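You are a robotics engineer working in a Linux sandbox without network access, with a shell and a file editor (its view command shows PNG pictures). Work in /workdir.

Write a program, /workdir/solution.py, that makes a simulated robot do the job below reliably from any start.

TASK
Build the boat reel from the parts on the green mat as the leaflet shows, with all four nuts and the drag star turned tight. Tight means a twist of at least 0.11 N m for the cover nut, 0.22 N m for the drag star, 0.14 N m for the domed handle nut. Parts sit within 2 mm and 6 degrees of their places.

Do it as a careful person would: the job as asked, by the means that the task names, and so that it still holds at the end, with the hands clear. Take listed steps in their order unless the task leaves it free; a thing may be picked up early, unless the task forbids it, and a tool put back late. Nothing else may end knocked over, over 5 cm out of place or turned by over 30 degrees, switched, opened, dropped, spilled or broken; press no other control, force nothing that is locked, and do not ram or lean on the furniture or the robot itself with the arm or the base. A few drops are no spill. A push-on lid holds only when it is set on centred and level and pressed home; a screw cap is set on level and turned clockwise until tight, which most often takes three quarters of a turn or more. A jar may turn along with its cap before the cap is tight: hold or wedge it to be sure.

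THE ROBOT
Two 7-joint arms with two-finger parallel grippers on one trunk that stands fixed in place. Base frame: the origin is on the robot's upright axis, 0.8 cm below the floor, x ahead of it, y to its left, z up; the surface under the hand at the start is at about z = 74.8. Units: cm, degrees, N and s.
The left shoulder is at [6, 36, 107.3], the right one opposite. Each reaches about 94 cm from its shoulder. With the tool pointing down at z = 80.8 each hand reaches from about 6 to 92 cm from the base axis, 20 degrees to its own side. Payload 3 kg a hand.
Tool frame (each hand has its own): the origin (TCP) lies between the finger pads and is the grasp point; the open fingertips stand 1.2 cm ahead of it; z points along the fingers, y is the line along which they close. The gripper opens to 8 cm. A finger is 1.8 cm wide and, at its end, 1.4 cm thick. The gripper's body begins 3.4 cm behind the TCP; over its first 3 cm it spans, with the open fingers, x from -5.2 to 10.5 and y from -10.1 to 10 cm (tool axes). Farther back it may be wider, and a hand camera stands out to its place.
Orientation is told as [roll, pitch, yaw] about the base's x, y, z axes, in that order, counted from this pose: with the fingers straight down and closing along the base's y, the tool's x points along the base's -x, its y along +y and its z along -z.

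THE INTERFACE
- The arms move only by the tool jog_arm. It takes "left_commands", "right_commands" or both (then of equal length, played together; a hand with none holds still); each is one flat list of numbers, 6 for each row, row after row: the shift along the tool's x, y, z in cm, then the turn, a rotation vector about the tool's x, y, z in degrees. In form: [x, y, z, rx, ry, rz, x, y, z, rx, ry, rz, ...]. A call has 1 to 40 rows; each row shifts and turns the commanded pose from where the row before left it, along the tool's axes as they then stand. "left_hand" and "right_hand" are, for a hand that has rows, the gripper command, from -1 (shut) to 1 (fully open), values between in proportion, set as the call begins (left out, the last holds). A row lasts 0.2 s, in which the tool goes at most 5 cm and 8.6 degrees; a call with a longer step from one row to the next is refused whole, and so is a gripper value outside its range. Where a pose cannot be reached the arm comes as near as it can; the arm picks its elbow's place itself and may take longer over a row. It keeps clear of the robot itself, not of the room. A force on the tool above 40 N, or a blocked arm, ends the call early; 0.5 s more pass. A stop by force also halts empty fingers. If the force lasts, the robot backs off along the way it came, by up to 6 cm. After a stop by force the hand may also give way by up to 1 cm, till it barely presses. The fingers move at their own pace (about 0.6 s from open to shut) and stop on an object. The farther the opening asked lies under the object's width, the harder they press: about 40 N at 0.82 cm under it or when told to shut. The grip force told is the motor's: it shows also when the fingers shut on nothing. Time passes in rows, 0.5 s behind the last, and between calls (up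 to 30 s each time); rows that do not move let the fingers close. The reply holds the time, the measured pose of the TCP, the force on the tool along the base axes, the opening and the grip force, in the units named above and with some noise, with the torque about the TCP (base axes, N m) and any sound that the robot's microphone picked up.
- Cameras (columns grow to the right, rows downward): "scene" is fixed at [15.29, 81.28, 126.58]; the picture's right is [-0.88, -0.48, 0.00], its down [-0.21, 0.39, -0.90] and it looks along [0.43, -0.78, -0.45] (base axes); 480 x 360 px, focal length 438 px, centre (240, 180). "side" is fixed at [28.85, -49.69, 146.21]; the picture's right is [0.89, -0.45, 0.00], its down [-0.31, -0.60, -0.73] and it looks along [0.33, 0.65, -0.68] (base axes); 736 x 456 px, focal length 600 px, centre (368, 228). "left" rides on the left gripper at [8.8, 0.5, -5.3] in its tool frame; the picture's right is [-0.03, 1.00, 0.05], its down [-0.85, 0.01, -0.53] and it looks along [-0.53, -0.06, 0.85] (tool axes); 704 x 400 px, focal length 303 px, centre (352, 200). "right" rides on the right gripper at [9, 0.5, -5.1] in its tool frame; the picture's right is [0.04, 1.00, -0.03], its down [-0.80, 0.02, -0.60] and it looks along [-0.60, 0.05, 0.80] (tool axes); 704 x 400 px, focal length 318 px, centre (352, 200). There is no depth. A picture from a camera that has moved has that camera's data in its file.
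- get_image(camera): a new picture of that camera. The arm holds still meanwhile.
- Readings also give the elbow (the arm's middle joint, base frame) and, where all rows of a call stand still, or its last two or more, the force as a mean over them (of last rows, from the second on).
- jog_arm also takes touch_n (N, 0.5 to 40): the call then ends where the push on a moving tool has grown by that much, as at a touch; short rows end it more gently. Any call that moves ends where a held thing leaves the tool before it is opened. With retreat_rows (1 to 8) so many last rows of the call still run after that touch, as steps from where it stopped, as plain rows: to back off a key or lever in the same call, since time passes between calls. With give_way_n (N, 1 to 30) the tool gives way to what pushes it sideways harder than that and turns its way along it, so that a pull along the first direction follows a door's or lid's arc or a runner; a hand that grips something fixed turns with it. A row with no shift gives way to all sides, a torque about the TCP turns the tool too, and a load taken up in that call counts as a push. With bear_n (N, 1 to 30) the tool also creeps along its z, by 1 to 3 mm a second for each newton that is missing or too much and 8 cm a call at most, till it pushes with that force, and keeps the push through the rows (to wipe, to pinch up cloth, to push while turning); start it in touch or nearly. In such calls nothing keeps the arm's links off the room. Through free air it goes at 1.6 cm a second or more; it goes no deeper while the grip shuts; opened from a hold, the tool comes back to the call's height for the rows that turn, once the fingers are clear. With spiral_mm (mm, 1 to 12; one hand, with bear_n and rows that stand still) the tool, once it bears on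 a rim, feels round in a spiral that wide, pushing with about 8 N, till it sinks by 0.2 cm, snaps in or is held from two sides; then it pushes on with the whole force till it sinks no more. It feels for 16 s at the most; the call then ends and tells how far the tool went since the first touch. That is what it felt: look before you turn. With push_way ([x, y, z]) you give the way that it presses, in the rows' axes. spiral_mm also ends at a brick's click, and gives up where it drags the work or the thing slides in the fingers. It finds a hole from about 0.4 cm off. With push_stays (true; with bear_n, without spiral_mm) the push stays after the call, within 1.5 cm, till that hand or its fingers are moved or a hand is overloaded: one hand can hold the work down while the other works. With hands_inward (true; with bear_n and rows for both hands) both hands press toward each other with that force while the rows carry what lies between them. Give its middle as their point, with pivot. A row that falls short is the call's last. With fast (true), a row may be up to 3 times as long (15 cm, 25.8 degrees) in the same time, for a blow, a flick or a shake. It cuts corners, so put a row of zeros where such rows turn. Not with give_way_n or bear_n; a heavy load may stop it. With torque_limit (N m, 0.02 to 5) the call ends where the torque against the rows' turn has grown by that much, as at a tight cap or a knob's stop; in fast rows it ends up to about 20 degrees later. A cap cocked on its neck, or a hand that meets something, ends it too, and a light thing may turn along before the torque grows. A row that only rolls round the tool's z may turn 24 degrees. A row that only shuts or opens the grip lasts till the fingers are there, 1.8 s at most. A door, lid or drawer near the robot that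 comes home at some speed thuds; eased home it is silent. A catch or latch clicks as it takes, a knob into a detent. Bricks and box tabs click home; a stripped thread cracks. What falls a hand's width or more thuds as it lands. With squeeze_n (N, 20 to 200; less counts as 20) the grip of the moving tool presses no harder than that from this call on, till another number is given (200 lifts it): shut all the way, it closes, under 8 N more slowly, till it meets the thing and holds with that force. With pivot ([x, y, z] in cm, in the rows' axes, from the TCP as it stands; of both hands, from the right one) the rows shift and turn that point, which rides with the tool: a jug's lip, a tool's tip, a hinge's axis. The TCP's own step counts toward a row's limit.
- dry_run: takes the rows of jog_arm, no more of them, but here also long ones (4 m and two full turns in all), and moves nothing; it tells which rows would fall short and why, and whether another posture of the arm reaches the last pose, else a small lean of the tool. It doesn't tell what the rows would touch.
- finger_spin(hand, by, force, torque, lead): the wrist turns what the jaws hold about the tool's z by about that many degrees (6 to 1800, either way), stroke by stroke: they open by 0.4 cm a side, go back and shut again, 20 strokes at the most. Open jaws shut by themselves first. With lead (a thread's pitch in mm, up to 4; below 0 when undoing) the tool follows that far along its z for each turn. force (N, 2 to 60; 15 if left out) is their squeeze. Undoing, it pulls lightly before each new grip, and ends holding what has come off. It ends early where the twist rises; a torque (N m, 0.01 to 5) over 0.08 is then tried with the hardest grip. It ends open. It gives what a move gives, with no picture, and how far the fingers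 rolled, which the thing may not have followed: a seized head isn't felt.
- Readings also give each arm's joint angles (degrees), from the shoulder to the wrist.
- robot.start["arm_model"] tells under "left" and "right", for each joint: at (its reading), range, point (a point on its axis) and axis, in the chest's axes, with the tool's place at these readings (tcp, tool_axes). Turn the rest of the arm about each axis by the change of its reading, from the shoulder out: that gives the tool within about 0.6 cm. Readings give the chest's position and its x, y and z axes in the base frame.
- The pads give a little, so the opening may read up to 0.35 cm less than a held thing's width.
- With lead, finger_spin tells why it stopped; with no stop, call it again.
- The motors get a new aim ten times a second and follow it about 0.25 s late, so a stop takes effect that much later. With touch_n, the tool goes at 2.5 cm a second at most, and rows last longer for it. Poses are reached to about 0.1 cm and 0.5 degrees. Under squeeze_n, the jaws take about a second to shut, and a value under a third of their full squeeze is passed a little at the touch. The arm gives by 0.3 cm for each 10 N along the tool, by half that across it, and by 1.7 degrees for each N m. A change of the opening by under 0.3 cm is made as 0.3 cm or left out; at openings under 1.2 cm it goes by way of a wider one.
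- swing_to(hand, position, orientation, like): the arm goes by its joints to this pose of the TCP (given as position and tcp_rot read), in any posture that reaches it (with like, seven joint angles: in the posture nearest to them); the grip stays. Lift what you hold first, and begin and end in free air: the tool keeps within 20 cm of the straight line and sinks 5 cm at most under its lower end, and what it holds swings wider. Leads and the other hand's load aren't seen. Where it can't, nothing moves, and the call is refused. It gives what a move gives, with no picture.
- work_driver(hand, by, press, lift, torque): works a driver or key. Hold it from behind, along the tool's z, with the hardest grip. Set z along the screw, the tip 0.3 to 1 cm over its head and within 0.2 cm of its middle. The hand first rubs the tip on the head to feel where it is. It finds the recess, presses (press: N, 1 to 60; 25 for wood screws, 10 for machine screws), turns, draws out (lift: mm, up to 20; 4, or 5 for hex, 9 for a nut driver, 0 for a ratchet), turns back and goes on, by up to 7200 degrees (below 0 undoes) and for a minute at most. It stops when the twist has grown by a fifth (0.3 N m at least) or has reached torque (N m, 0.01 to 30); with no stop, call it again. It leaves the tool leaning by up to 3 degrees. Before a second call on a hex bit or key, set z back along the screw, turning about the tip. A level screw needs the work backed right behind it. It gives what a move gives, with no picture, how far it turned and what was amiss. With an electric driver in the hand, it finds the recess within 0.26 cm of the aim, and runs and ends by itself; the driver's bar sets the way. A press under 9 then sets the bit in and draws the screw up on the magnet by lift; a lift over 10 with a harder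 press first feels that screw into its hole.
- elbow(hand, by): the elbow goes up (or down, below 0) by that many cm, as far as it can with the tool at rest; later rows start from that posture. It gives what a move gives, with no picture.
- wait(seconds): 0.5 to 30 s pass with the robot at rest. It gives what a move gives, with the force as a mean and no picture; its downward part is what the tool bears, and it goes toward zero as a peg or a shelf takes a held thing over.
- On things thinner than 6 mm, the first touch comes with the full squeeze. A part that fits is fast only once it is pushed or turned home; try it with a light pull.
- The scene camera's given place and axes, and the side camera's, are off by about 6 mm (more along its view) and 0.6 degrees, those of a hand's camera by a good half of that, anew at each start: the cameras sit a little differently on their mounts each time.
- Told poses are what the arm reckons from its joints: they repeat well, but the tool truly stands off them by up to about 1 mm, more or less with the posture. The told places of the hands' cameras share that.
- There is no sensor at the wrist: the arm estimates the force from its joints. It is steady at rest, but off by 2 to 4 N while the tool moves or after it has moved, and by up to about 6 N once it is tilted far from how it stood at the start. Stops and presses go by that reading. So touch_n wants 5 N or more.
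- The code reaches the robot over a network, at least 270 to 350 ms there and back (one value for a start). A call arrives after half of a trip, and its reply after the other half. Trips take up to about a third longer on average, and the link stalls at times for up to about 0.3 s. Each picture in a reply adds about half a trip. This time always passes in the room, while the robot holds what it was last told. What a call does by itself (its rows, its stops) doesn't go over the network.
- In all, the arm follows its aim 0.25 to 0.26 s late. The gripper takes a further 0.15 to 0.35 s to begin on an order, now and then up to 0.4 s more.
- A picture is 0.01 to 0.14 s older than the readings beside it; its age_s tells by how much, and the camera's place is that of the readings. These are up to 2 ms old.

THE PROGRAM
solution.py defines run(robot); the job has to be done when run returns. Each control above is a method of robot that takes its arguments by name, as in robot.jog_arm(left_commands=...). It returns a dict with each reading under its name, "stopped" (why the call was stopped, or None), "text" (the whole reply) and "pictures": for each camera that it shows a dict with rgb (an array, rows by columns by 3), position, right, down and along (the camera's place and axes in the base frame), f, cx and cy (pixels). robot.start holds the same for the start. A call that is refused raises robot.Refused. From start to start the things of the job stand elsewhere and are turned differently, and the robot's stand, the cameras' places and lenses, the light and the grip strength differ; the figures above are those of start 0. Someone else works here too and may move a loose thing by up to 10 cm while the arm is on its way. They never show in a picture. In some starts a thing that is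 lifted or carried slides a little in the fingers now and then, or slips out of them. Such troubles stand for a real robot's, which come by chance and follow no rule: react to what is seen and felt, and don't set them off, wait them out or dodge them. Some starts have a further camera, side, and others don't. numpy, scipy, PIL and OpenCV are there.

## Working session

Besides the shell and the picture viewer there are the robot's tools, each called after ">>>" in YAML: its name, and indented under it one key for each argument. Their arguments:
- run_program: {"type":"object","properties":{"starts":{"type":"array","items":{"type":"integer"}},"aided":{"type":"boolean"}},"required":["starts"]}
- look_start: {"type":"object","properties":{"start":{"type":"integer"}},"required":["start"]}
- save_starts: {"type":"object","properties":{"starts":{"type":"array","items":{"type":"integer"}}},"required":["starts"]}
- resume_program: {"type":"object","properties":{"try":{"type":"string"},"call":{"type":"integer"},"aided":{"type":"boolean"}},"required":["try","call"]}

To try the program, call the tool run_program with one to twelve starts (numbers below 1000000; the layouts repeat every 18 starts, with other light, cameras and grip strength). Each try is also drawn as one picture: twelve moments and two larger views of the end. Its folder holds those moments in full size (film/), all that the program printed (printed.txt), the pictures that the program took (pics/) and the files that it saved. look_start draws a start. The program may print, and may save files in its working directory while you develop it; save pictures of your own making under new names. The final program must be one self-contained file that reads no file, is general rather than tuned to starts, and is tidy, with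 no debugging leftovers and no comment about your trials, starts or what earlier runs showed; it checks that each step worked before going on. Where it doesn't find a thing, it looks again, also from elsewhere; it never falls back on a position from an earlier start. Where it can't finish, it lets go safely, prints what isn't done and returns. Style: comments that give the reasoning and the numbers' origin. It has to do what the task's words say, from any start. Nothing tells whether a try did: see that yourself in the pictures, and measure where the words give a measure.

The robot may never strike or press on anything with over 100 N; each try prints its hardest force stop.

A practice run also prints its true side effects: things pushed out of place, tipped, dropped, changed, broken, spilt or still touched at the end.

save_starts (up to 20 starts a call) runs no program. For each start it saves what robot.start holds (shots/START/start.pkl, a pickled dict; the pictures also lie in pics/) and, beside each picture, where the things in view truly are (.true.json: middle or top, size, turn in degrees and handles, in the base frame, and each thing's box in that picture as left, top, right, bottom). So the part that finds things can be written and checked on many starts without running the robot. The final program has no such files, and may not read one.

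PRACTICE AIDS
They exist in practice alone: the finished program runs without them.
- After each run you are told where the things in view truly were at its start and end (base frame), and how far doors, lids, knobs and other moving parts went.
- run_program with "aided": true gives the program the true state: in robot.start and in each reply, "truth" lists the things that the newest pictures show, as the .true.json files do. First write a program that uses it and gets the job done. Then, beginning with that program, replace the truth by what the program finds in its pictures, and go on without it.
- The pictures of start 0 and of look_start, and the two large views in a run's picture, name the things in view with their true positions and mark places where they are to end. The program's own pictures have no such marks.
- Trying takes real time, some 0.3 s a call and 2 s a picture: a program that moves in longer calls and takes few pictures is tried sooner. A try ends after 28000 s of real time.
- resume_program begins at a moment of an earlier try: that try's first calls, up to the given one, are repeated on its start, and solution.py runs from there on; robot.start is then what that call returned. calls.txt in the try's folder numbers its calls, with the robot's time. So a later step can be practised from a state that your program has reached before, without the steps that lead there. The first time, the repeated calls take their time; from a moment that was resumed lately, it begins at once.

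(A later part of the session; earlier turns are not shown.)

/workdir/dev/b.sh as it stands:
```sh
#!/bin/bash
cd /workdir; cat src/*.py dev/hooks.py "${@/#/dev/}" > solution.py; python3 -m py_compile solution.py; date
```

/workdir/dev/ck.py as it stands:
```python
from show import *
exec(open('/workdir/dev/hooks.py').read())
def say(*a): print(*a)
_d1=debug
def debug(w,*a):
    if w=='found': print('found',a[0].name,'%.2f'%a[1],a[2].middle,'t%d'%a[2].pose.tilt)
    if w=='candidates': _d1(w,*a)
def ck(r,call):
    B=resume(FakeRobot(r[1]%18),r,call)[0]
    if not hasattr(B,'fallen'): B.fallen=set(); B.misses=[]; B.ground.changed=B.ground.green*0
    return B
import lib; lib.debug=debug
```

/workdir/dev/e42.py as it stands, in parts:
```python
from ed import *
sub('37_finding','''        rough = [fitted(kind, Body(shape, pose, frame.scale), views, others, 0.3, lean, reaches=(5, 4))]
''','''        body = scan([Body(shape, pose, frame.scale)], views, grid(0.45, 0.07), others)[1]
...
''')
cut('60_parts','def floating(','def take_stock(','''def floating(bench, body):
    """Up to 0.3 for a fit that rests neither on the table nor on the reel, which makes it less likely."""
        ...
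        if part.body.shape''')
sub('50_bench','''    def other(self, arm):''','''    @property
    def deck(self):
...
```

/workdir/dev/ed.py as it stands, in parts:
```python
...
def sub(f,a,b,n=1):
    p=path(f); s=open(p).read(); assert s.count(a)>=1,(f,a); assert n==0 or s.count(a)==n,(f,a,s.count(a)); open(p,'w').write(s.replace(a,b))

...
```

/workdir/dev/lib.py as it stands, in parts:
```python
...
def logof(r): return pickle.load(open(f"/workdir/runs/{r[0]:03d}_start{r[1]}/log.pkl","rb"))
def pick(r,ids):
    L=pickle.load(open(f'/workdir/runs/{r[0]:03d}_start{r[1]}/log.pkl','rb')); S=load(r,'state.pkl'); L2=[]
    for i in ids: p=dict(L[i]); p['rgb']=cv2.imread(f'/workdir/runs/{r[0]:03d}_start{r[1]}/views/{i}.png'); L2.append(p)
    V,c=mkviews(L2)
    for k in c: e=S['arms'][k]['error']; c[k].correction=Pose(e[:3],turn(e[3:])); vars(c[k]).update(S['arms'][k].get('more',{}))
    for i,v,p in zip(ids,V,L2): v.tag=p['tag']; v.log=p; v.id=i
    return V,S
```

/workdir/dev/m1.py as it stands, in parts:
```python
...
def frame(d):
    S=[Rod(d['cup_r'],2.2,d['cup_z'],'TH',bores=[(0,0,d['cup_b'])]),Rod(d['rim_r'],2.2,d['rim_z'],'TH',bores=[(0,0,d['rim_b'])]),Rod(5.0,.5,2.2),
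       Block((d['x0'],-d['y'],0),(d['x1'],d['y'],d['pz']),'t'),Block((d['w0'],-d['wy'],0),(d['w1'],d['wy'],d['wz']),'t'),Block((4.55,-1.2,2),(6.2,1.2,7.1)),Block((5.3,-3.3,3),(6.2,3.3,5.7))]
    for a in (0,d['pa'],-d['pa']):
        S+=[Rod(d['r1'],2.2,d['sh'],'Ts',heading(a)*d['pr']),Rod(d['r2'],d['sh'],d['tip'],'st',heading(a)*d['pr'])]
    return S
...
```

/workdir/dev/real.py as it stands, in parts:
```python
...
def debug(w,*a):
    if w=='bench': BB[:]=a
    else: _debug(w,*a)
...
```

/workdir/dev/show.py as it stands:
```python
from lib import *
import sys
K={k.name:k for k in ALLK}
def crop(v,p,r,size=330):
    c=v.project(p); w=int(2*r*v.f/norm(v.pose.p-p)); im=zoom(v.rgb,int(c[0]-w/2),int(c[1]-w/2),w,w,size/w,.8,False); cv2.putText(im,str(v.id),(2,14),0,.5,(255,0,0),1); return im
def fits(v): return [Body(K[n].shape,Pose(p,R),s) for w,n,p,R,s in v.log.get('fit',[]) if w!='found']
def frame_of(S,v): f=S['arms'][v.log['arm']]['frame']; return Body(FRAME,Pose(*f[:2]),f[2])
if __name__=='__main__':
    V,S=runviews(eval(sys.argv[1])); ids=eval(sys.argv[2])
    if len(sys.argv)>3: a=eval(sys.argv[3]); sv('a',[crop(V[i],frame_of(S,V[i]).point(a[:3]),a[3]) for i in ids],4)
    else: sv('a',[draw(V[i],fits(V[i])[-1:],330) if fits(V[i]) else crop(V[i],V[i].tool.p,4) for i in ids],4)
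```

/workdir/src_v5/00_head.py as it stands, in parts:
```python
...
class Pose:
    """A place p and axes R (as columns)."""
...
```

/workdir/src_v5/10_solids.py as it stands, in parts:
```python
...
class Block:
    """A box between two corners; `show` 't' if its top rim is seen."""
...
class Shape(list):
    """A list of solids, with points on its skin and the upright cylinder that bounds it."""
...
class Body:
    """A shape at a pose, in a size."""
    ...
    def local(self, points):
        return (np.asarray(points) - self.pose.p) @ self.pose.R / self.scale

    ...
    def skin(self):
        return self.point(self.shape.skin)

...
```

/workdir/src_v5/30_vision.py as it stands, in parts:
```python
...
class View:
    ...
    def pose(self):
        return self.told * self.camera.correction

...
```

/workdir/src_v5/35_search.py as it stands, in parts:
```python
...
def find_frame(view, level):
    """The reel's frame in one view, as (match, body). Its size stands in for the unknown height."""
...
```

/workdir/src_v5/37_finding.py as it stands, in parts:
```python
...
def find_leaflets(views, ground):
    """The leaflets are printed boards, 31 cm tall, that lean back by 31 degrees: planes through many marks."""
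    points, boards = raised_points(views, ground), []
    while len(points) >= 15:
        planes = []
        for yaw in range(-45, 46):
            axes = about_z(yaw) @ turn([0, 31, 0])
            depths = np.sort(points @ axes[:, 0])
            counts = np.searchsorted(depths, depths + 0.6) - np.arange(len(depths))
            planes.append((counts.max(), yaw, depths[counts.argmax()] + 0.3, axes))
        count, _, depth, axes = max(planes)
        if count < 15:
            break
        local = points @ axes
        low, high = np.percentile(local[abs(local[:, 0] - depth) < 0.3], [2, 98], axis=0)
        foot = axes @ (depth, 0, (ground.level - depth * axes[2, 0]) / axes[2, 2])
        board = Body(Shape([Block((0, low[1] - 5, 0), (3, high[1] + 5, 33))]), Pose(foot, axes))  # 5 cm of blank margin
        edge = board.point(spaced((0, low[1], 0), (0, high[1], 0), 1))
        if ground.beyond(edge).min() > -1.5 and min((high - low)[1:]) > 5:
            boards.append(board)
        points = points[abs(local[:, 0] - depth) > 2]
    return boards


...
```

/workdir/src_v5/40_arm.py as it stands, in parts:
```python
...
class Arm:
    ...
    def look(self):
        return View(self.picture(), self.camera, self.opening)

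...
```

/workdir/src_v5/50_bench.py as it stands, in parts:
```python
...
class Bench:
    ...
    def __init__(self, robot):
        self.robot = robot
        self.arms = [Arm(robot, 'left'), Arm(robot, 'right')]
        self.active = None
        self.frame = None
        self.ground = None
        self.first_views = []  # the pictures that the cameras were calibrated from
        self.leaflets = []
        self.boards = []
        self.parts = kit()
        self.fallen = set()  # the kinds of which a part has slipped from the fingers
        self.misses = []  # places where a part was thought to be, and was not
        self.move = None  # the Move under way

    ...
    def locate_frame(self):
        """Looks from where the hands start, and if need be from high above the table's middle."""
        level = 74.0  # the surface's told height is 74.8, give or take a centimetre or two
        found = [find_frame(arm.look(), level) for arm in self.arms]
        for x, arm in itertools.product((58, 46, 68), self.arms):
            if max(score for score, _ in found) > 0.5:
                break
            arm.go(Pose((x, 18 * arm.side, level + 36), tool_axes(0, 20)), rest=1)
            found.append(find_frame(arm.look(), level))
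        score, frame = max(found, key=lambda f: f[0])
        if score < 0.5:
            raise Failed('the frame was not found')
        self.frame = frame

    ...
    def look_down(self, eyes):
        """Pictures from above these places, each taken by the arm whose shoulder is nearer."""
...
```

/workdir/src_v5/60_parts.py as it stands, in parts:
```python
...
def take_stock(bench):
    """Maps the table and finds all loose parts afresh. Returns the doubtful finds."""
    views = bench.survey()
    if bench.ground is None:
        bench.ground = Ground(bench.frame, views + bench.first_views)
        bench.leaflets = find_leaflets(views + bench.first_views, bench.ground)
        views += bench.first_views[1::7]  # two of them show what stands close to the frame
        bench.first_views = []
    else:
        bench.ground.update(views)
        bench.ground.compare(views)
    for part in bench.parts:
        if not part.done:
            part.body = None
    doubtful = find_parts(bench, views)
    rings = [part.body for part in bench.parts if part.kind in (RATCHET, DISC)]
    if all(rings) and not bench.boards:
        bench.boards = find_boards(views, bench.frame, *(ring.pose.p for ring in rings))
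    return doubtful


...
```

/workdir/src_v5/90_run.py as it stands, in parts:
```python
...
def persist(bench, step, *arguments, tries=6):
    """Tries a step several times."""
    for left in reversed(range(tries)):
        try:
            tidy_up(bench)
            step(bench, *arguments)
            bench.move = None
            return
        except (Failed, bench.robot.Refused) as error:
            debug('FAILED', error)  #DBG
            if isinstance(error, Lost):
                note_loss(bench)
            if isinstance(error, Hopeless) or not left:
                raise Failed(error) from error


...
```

View /workdir/v/b.png

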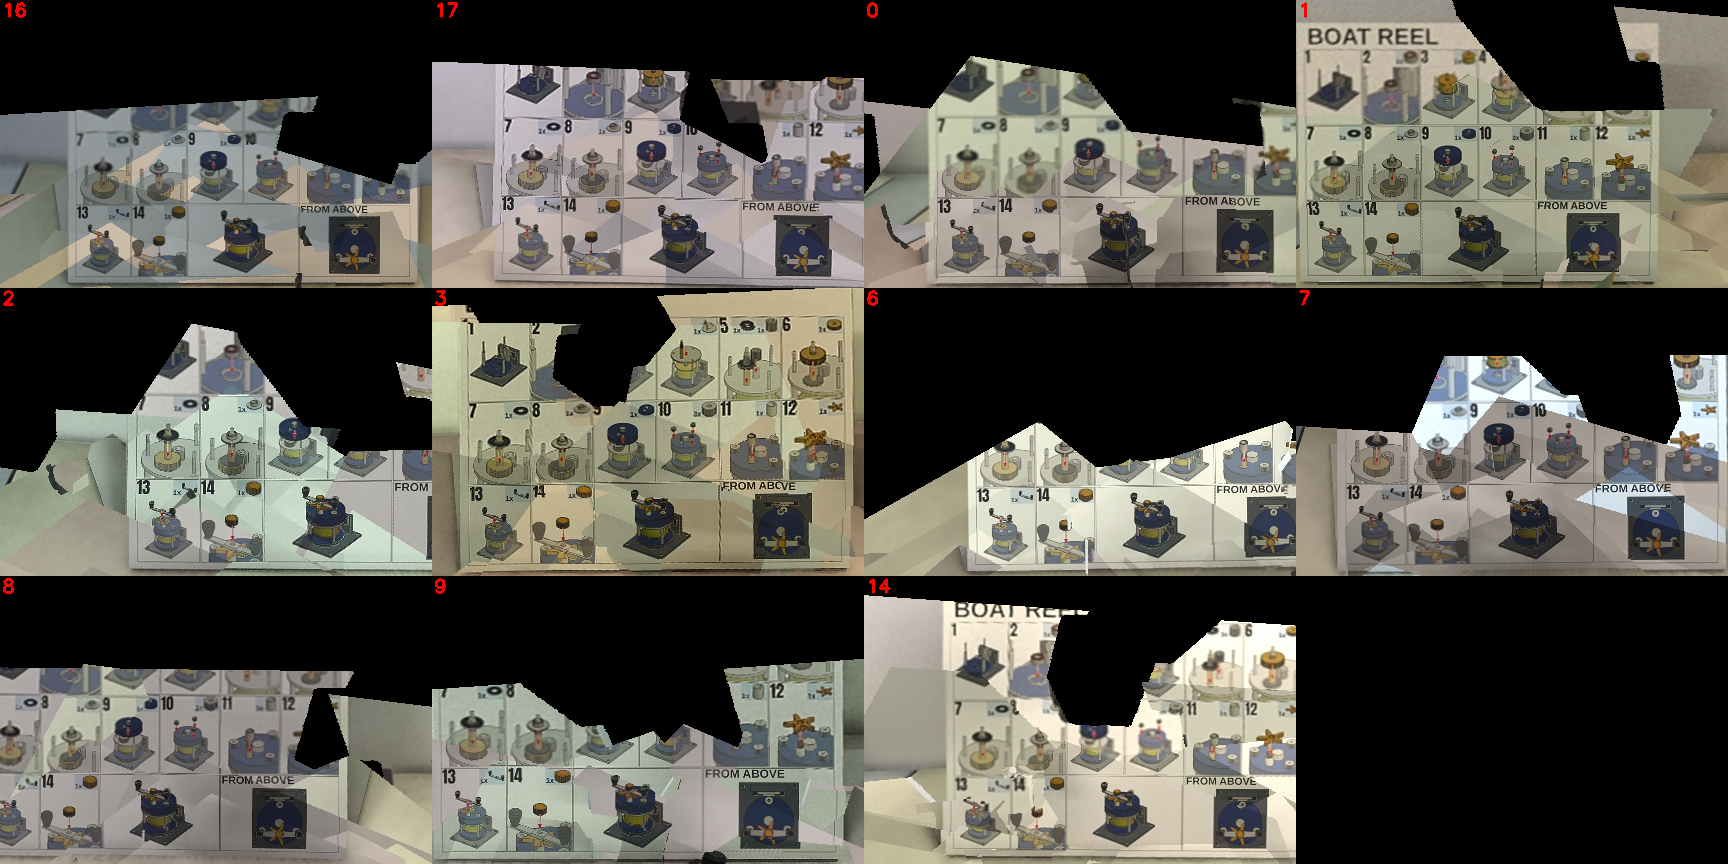

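View /workdir/v/a.png

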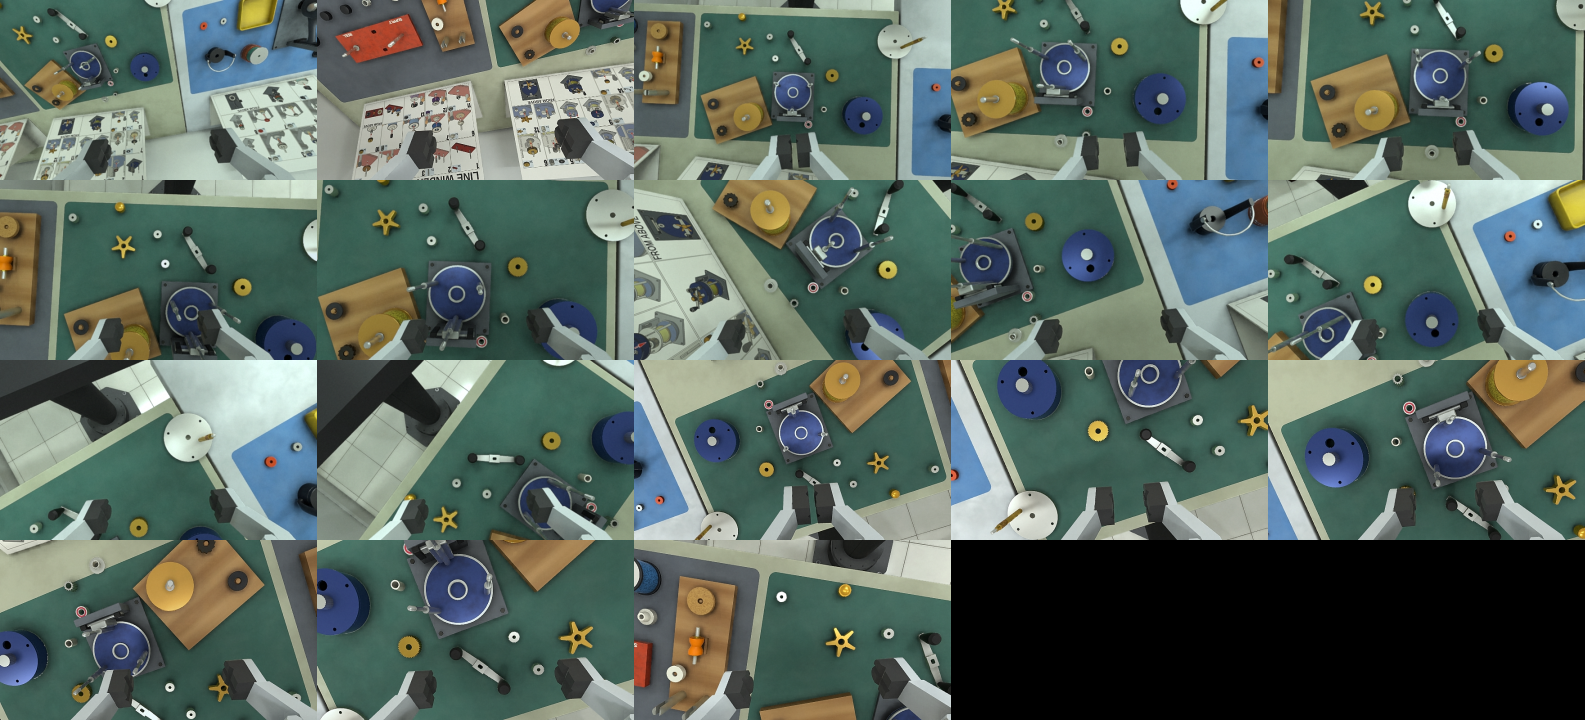

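```bash
cd /workdir/dev; grep -il "force on the tool.*above\|overload\|blocked" ../runs/031_*/dbg.txt; grep -h -i -B3 -A1 "above 40\|blocked\|overload\|too high\|backed" ../runs/031_*/dbg.txt | cut -c1-330 | head -30; cat > t_leaf.py <<'E'
from ck import *
for r in [(31,s) for s in range(100,112)]+[(32,s) for s in range(112,124)]:
    c=min(int(x) for x in os.listdir(f'/workdir/runs/{r[0]:03d}_start{r[1]}/ck')); B=ck(r,c)
    L=logof(r); n=[i for i,p in enumerate(L) if 'take' in p['by']][0]
    V,S=pick(r,range(n)); t=time.time()
    d=lambda bs:[(B.frame.local(b.skin.mean(0)).round(1),round(b.pose.yaw-B.frame.pose.yaw),round(np.ptp(b.local(b.skin)[:,1]))) for b in bs]
    print(r[1],r[1]%18,n,d(B.leaflets),d(find_leaflets(V,B.ground)))
E
python3 t_leaf.py | sed 's/array//g;s/  */ /g'
```

```text
100 10 20 [(([32. , -1.6, 13.5]), 1, 42)] [(([32.2, -1.6, 13.5]), 0, 42)]
101 11 20 [(([31.6, 8.4, 14.3]), -5, 45)] [(([31.5, 7.5, 14.3]), -5, 47)]
102 12 20 [(([33.3, 5.2, 14.3]), 4, 35)] [(([33. , 6.1, 14.3]), 4, 37)]
103 13 20 [(([28.3, -1.8, 13.5]), -4, 43)] [(([28.4, -1.3, 13.5]), -4, 43)]
104 14 20 [] [(([30.9, -8.1, 13.7]), -7, 41)]
105 15 20 [(([27.2, 14.9, 14.1]), 14, 26)] [(([27.3, 15.1, 14.1]), 12, 27)]
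106 16 20 [(([31.3, 3.6, 14.1]), 7, 40)] [(([31.3, 3.4, 14.1]), 7, 41)]
107 17 20 [(([29.3, 1.2, 13.8]), 0, 38)] [(([29.1, -0.4, 13.8]), -1, 41)]
108 0 20 [(([29.8, -2.4, 13.4]), 2, 43)] [(([29.7, -1.5, 13.4]), 3, 44)]
109 1 20 [(([28.9, 1.7, 13.9]), -1, 37)] [(([29. , 2.4, 13.9]), -1, 39)]
110 2 20 [(([28.6, 0.2, 13.6]), 8, 34)] [(([28.6, 0.3, 13.6]), 8, 34)]
111 3 20 [(([26.8, -0.8, 13.7]), -3, 45)] [(([26.8, -0.8, 13.7]), -3, 46)]
112 4 20 [(([33.6, 1.4, 14.2]), -3, 43)] [(([33.6, 1.4, 14.2]), -3, 43)]
113 5 20 [] [(([32.3, -2.2, 13.9]), 3, 41)]
114 6 20 [(([29.2, -2.1, 13.7]), -8, 28)] [(([28.5, -8.5, 13.7]), -7, 40)]
115 7 20 [(([29.3, -0.7, 13.8]), 6, 40)] [(([29.1, 1.7, 13.8]), 6, 44)]
116 8 20 [(([30.3, 4.8, 13.6]), 0, 38)] [(([30.2, 5. , 13.6]), 0, 38)]
117 9 20 [(([31. , 4. , 14.2]), 0, 43)] [(([30.8, 4. , 14.2]), 0, 44)]
118 10 20 [(([32. , -4.4, 13.4]), -1, 37)] [(([32. , -3.5, 13.4]), -1, 39)]
119 11 20 [(([30.9, 3. , 14.3]), -5, 54)] [(([31.3, 7.3, 14.3]), -5, 47)]
120 12 20 [(([32.9, 6.8, 14.3]), 5, 37)] [(([32.7, 8.5, 14.3]), 5, 41)]
121 13 20 [(([28.5, -0.9, 13.5]), -4, 43)] [(([28.8, 3.7, 13.5]), -4, 33)]
122 14 20 [(([ 30.9, -10.8, 13.8]), -5, 35)] [(([31.1, -9.9, 13.8]), -5, 36)]
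123 15 20 [(([29.2, 6.8, 14.1]), 13, 41)] [(([29.1, 7. , 14.1]), 13, 41)]
```

```bash
cd /workdir/dev; cat ed.py; grep -l "orce stop" ../runs/031_*/*.txt | head -3; cat ../runs/031_*/dbg.txt | grep "stopped" | grep -v "TOUCH\|torque" | sed 's/  */ /g' | cut -c1-330 | head; cat ../src/40_arm.py
```

```text
def path(f): return f if '/' in f else '/workdir/src/'+f+('' if f.endswith('.py') else '.py')
def sub(f,a,b,n=1):
    p=path(f); s=open(p).read(); assert s.count(a)>=1,(f,a); assert n==0 or s.count(a)==n,(f,a,s.count(a)); open(p,'w').write(s.replace(a,b))

def cut(f,a,b,new):
    p=path(f); s=open(p).read(); i=s.index(a); j=s.index(b,i) if b else len(s); open(p,'w').write(s[:i]+new+s[j:])
 [86] l {'bear_n': 20, 'spiral_mm': 2.0, 'push_way': [0.003490651415223732, -0.0017453177327606362, 0.9999923845803573]} [60.42, 8.08, 77.26] [-0.6, -0.1, 54.0] F [-1.3, -1.1, 0.8] T [0.24, 0.06, 0.24] w 2.04 27.6 the left tool went since the first touch: [-0.04, -0.02, -0.39] | stopped in row 5 (left hand): it sank and bears ag
 [174] r [50.82, 16.38, 91.79] [-0.3, -1.3, 79.0] F [-0.3, -0.6, 0.5] T [0.15, 0.04, -0.01] w 0.0 22.3 heard: thud | stopped in row 19 (right hand): the held thing left the tool; the commanded pose is now the measured one
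 [104] l {'bear_n': 20, 'spiral_mm': 2.0, 'push_way': [0.0052359638314195805, 0.005235892058122896, 0.9999725846827563]} [65.27, 14.98, 77.92] [0.0, -0.3, 69.1] F [1.8, 1.0, 0.1] T [0.08, 0.15, 0.08] w 1.87 39.7 the left tool went since the first touch: [0.03, -0.05, -0.28] | stopped in row 5 (left hand): it sank and bears again
 [88] l {'bear_n': 20, 'spiral_mm': 2.0, 'push_way': [0.005235963831419579, -0.00174530444136891, 0.9999847691815926]} [74.29, 11.69, 78.93] [0.0, -0.1, 72.0] F [-0.1, 1.4, -0.7] T [-0.16, -0.24, -0.1] w 2.04 24.0 the left tool went since the first touch: [0.05, 0.03, -0.4] | stopped in row 5 (left hand): it sank and bears again
 [87] r {'bear_n': 20, 'spiral_mm': 2.0, 'push_way': [-0.0017453283658983084, -0.0034906460986589448, 0.9999923845803572]} [59.46, 5.48, 78.55] [-0.3, -0.9, 65.3] F [1.3, -0.4, 0.3] T [0.18, 0.16, 0.19] w 1.98 30.2 the right tool went since the first touch: [-0.06, -0.11, -0.52] | stopped in row 5 (right hand): it sank and bears
 [197] l [53.56, 13.39, 86.03] [-0.1, 6.5, -39.6] F [1.0, 1.4, 0.7] T [-0.25, 0.07, -0.01] w 0.0 23.4 stopped in row 7 (left hand): the held thing left the tool; the commanded pose is now the measured one
 [262] l [73.34, 6.61, 94.61] [0.1, -0.1, 30.6] F [1.4, 1.2, 2.3] T [-0.17, 0.16, -0.03] w 0.0 22.0 heard: thud | stopped in row 8 (left hand): the held thing left the tool; the commanded pose is now the measured one
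 [559] r {'bear_n': 10, 'spiral_mm': 4.0, 'push_way': [0.0034906514152237326, 0.0017453177327606357, 0.9999923845803573]} [56.65, 5.52, 88.2] [-0.1, -0.1, -143.3] F [0.8, -0.1, 1.8] T [0.12, 0.16, 0.17] w 4.29 29.8 the right tool went since the first touch: [-0.06, -0.06, -0.7] | stopped in row 5 (right hand): it sank and bears 
 [616] l [43.11, -9.94, 89.5] [0.2, -0.2, -111.4] F [-0.4, 0.0, 0.1] T [-0.11, -0.1, -0.21] w 0.0 23.2 heard: thud | stopped in row 13 (left hand): the held thing left the tool; the commanded pose is now the measured one
 [105] r {'bear_n': 20, 'spiral_mm': 2.0, 'push_way': [0.0017453283658983088, -1.0842021724855044e-19, 0.9999984769132877]} [77.81, -2.05, 78.75] [-0.8, -0.2, 71.9] F [-1.4, 0.8, 2.4] T [-0.09, -0.17, 0.05] w 1.94 29.7 the right tool went since the first touch: [-0.02, 0.02, -0.34] | stopped in row 5 (right hand): it sank and be
# ---------------------------------------------------------------- one arm

DOWN = np.diag([-1.0, 1.0, -1.0])  # tool axes at roll = pitch = yaw = 0
STILL = [0.0] * 6
# Lengths from robot.start["arm_model"]: shoulder to elbow, elbow to wrist, and from the wrist
# to the TCP along and across the tool; the forearm's roll axis is 12.1 degrees off its length.
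UPPER_ARM, FOREARM, WRIST_ALONG, WRIST_ACROSS, FOREARM_SKEW = 32.66, 39.28, 20.7, 8.8, 12.1


def tool_axes(yaw, tilt=0.0):
    """Fingers down, turned by yaw, then tilted about the closing line toward the camera's side."""
    return about_z(yaw) @ DOWN @ turn([0, tilt, 0])


class Arm:
    """Moves one arm to poses in the base frame and keeps its latest readings."""

    def __init__(self, robot, name):
        self.robot, self.name, self.side = robot, name, 1 if name == 'left' else -1
        self.shoulder = np.add(robot.start['chest position'], robot.start['arm_model'][name]['point'][0])
        self.roll_range = robot.start['arm_model'][name]['range'][6]
        self.read(robot.start)
        self.aim = self.pose  # the commanded pose, from which jog_arm counts
        picture = robot.start['pictures'].get(name) or self.picture()
        self.camera = Camera(self.pose.inverse() * told_pose(picture))
        self.load = None  # the held part's body, in the tool frame
        self.frame = None  # the reel's frame as this arm's camera places it

    def read(self, reply):
        def own(key):
            return np.array(reply[f'{self.name}_{key}'], float)

        R = Rotation.from_euler('xyz', own('tcp_rot'), degrees=True).as_matrix() @ DOWN
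        self.pose, self.force, self.torque = Pose(own('position'), R), own('force'), own('ft_torque')
        self.opening, self.grip_force = float(own('gripper_width')), float(own('grip_force'))
        self.joints, self.elbow = own('joint angles'), own('elbow')
        return reply

    def picture(self):
        return self.robot.get_image(camera=self.name)['pictures'][self.name]

    def look(self):
        return View(self.picture(), self.camera, self.opening)

    def posture(self, tool):
        """With the elbow up: the wrist's place, its bend (joint 6) and its roll (joint 7)."""
        z, forearm = tool.R[:, 2], unit((tool.p - self.shoulder) * (1, 1, 0))
        for _ in range(5):
            out = unit(forearm - z * (forearm @ z))
            wrist = tool.p - WRIST_ALONG * z - WRIST_ACROSS * out
            reach, line = norm(wrist - self.shoulder), unit(wrist - self.shoulder)
            cosine = (reach ** 2 + FOREARM ** 2 - UPPER_ARM ** 2) / (2 * reach * FOREARM)
            dip = math.acos(np.clip(cosine, -1, 1)) + math.radians(FOREARM_SKEW)
            forearm = unit(forearm + 3 * (line * math.cos(dip) - unit(UP - line * line[2]) * math.sin(dip)))
        bend = math.degrees(math.acos(np.clip(forearm @ z, -1, 1))) * np.sign(np.cross(z, out) @ np.cross(line, UP))
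        roll = -self.side * math.degrees(math.atan2(out @ tool.R[:, 1], -out @ tool.R[:, 0]))
        middle = np.mean(self.roll_range)
        return wrist, bend, middle + wrap(roll - middle)

    def spare(self, tool):
        """How far the pose keeps off the arm's limits: 0 just within them, 1 at ease."""
        wrist, bend, roll = self.posture(tool)
        return min(UPPER_ARM + FOREARM - 0.5 - norm(wrist - self.shoulder), (norm((wrist - self.shoulder)[:2]) - 21) / 2,
                   (bend - 6) / 4, 166 - bend, (roll - self.roll_range[0] - 6) / 6, (self.roll_range[1] - 6 - roll) / 6)

    def strain(self, tool):
        """A cost that grows toward the arm's limits."""
        spare = self.spare(tool)
        return 1.5 / spare if spare > 0.1 else np.inf

    def between(self, a, b, step=4.0, twist=7.5):
        """Poses from a (not included) to b, rolling the way round that joint 7 allows."""
        lean = rotvec_of(swing(a.R[:, 2], b.R[:, 2]))
        expected = (self.side * (self.posture(a)[2] - self.posture(b)[2])
                    + azimuth(a.p - self.shoulder) - azimuth(b.p - self.shoulder))
        roll = expected + wrap(rotvec_of((turn(lean) @ a.R).T @ b.R)[2] - expected)
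        n = max(1, math.ceil(max(norm(b.p - a.p) / step, math.hypot(norm(lean), roll) / twist)))
        return [Pose(a.p + (b.p - a.p) * t, turn(lean * t) @ a.R @ about_z(roll * t))
                for t in np.arange(1, n + 1) / n]

    def jog(self, rows, opening=None, **options):
        if opening is not None:
            options[self.name + '_hand'] = float(np.clip(opening / 4 - 1, -1, 1))
        options[self.name + '_commands'] = [float(x) for row in rows for x in row]
        return self.read(self.robot.jog_arm(**options))

    def follow(self, poses, rest=0, **options):
        """Runs through the poses, then rests for some rows. False if it stopped or fell short."""
        poses = list(poses) + [poses[-1]] * rest
        for first in range(0, len(poses), 40):
            rows = []
            for pose in poses[first:first + 40]:
                # jog_arm keeps two decimals; what a row loses by that is made up in the next.
                step = self.aim.inverse() * pose
                rows.append(np.round([*step.p, *rotvec_of(step.R)], 2))
                self.aim = self.aim * Pose(rows[-1][:3], turn(rows[-1][3:]))
            reply = self.jog(rows, **options)
            miss = self.aim.inverse() * self.pose
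            if reply['stopped'] or 'out of reach' in reply['text'] or norm(miss.p) > 1.2:
                self.aim = self.pose
                if 'left the tool' in reply['text']:
                    self.jog([STILL] * 3)  # once the fingers stand, their opening tells
                    self.check_load()
                return False
        return True

    def go(self, goal, step=4.0, **options):
        return self.follow(self.between(self.aim, goal, step), **options)

    def shift(self, way, step=4.0, **options):
        return self.go(self.aim.moved(way), step, **options)

    def corrected(self, goal):
        """The aim for a goal, allowing for how far friction leaves the tool behind its aim."""
        return Pose(self.aim.p + goal.p - self.pose.p, goal.R @ self.pose.R.T @ self.aim.R)

    def steer(self, goal, step=1.0, **options):
        return self.go(self.corrected(goal), step, **options)

    def grip(self, opening):
        """Sets the opening and waits till the fingers stand."""
        self.jog([STILL] * 3, opening=opening)
        for _ in range(5):
            before = self.opening
            if abs(before - opening) < 0.1 or (opening == 0 and self.grip_force > 20):
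                break
            self.jog([STILL] * 2)
            if abs(self.opening - before) < 0.03:
                break

    def spiral(self, force, width):
        """Lets the arm feel round for the hole under the held part, and push it in with that force."""
        self.jog([STILL] * 5, bear_n=force, spiral_mm=10 * width, push_way=[float(x) for x in -UP @ self.aim.R])
        self.aim = self.pose

    def check_load(self):
        if self.load and self.opening < 0.3:
            self.load = None
            raise Lost('it slipped out of the fingers')

    def lift_elbow(self):
        """The elbow drifts sideways as the arm works; poses repeat best with it on top."""
        across = unit(np.cross(UP, self.posture(self.pose)[0] - self.shoulder))
        if abs((self.elbow - self.shoulder) @ across) > 7:
            try:
                self.read(self.robot.elbow(hand=self.name, by=15))
            except self.robot.Refused:
                pass
```

```bash
cd /workdir/dev; grep -o "stopped in row.*" ../runs/031_*/dbg.txt | sed 's/.*start\([0-9]*\).*hand): /\1 /' | cut -c1-70 | awk '{s=$1; $1=""; c[$0]++; w[$0]=w[$0]" "s} END{for(k in c) print c[k],k,substr(w[k],1,30)}' | sort -rn | head; python3 - <<'E'
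from ed import *
sub('37_finding','''    """The leaflets are printed boards, 31 cm tall, that lean back by 31 degrees: planes through many marks."""''','''    """The leaflets are printed boards, 42 by 31 cm, that lean back by 31 degrees: planes through many marks."""''')
sub('37_finding','''        board = Body(Shape([Block((0, low[1] - 5, 0), (3, high[1] + 5, 33))]), Pose(foot, axes))  # 5 cm of blank margin
''','''        margin = max(5, 42 - (high - low)[1])  # what was not seen of it may be at either end
        board = Body(Shape([Block((0, low[1] - margin, 0), (3, high[1] + margin, 33))]), Pose(foot, axes))
''')
sub('50_bench','''        self.first_views = []  # the pictures that the cameras were calibrated from
''','''        self.wide_views = []  # the pictures in which the frame was first looked for
        self.first_views = []  # the pictures that the cameras were calibrated from
''')
sub('50_bench','''        found = [find_frame(arm.look(), level) for arm in self.arms]
''','''        self.wide_views = [arm.look() for arm in self.arms]
        found = [find_frame(view, level) for view in self.wide_views]
''')
sub('50_bench','''            found.append(find_frame(arm.look(), level))
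''','''            self.wide_views.append(arm.look())
            found.append(find_frame(self.wide_views[-1], level))
''')
sub('60_parts','''        bench.leaflets = find_leaflets(views + bench.first_views, bench.ground)
        views += bench.first_views[1::7]  # two of them show what stands close to the frame
        bench.first_views = []
''','''        seen = views + bench.first_views + bench.wide_views
        eyes = [bench.frame.pose([14, y, 34]) for y in (12, 4, -4, -12)]
        bench.leaflets = find_leaflets(seen, bench.ground) or find_leaflets(seen + bench.look_down(eyes), bench.ground)
        views += bench.first_views[1::7]  # two of them show what stands close to the frame
        bench.first_views = bench.wide_views = []
''')
E
```

```text
250  TOUCH  100 100 100 100 100 100 100 1
233  the torque grew by the amount asked; the commanded pose is now the  100 100 100 100 100 100 100 1
12  it sank and bears again, or is held from two sides; the commanded  100 102 103 104 104 105 106 1
11  the held thing left the tool; the commanded pose is now the measur  100 104 104 104 108 108 108 1
1  the force on the tool passed its limit at 40 N (the readings are f  106
```

```bash
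cd /workdir/dev; grep -B9 -A4 "passed its limit" ../runs/031_start106/dbg.txt | sed 's/  */ /g' | cut -c1-260
```

```text
 gripped 148 handle nut 0.77 w -0.11 load [-0.08 0.02 0.09] 
 [570] l [51.15, -1.76, 78.85] [0.1, -0.1, 159.9] F [1.0, 0.0, -1.4] T [0.07, 0.05, 0.31] w 1.73 42.3 
 [571] l [55.89, 0.11, 92.1] [0.0, -0.6, 53.0] F [-0.1, -0.5, -1.3] T [0.2, -0.03, 0.1] w 1.73 41.8 
 [572] l [62.95, 3.12, 95.33] [0.0, -0.3, 53.2] F [0.1, 0.4, -1.0] T [-0.06, 0.07, -0.03] w 1.73 41.7 
 held 149 handle nut 0.72 
 [574] l {'touch_n': 8} [63.0, 3.15, 91.88] [0.0, -0.3, 53.2] F [0.1, -0.3, -1.3] T [-0.08, 0.04, 0.12] w 1.73 41.9 
 held 150 handle nut 0.73 
 frame [-0.07 -0.03 0.1 ] -0.06
 [576] l [62.96, 3.09, 91.23] [0.1, 0.2, 53.2] F [-0.3, 0.1, -0.3] T [-0.01, -0.04, 0.18] w 1.73 42.1 
 [577] l {'touch_n': 6} [62.87, 3.13, 90.57] [0.6, 0.3, 53.3] F [0.8, 0.4, 0.1] T [-0.16, 0.11, -0.14] w 1.73 41.8 stopped in row 7 (left hand): the force on the tool passed its limit at 40 N (the readings are from after the stop); the commanded pose is now th
 felt handle nut 0 [-0.08 0.02 14.82] to 14.50 w 1.73
 [578] l [62.87, 3.06, 90.81] [0.0, -0.1, 53.3] F [0.2, 1.3, -1.3] T [-0.12, 0.1, 0.13] w 1.73 42.1 
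 [579] l {'touch_n': 6} [62.86, 3.14, 90.38] [0.1, -0.1, 52.7] F [0.4, 0.6, -0.8] T [0.14, 0.16, 0.21] w 1.73 41.6 stopped in row 6 (left hand): TOUCH
 felt handle nut 0.06 [-0.07 0.04 14.62] to 14.50 w 1.73
```

```bash
cd /workdir/dev; python3 - <<'E'
from ed import *
sub('90_run','''        except (Failed, bench.robot.Refused) as error:
            debug('FAILED', error)  #DBG
''','''        except (Failed, bench.robot.Refused, ValueError) as error:  # the last comes from a fit with nothing in view
            debug('FAILED', error if isinstance(error, Failed) else traceback.format_exc())  #DBG
''')
E
./b.sh real.py
```

```text
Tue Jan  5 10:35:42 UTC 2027
```

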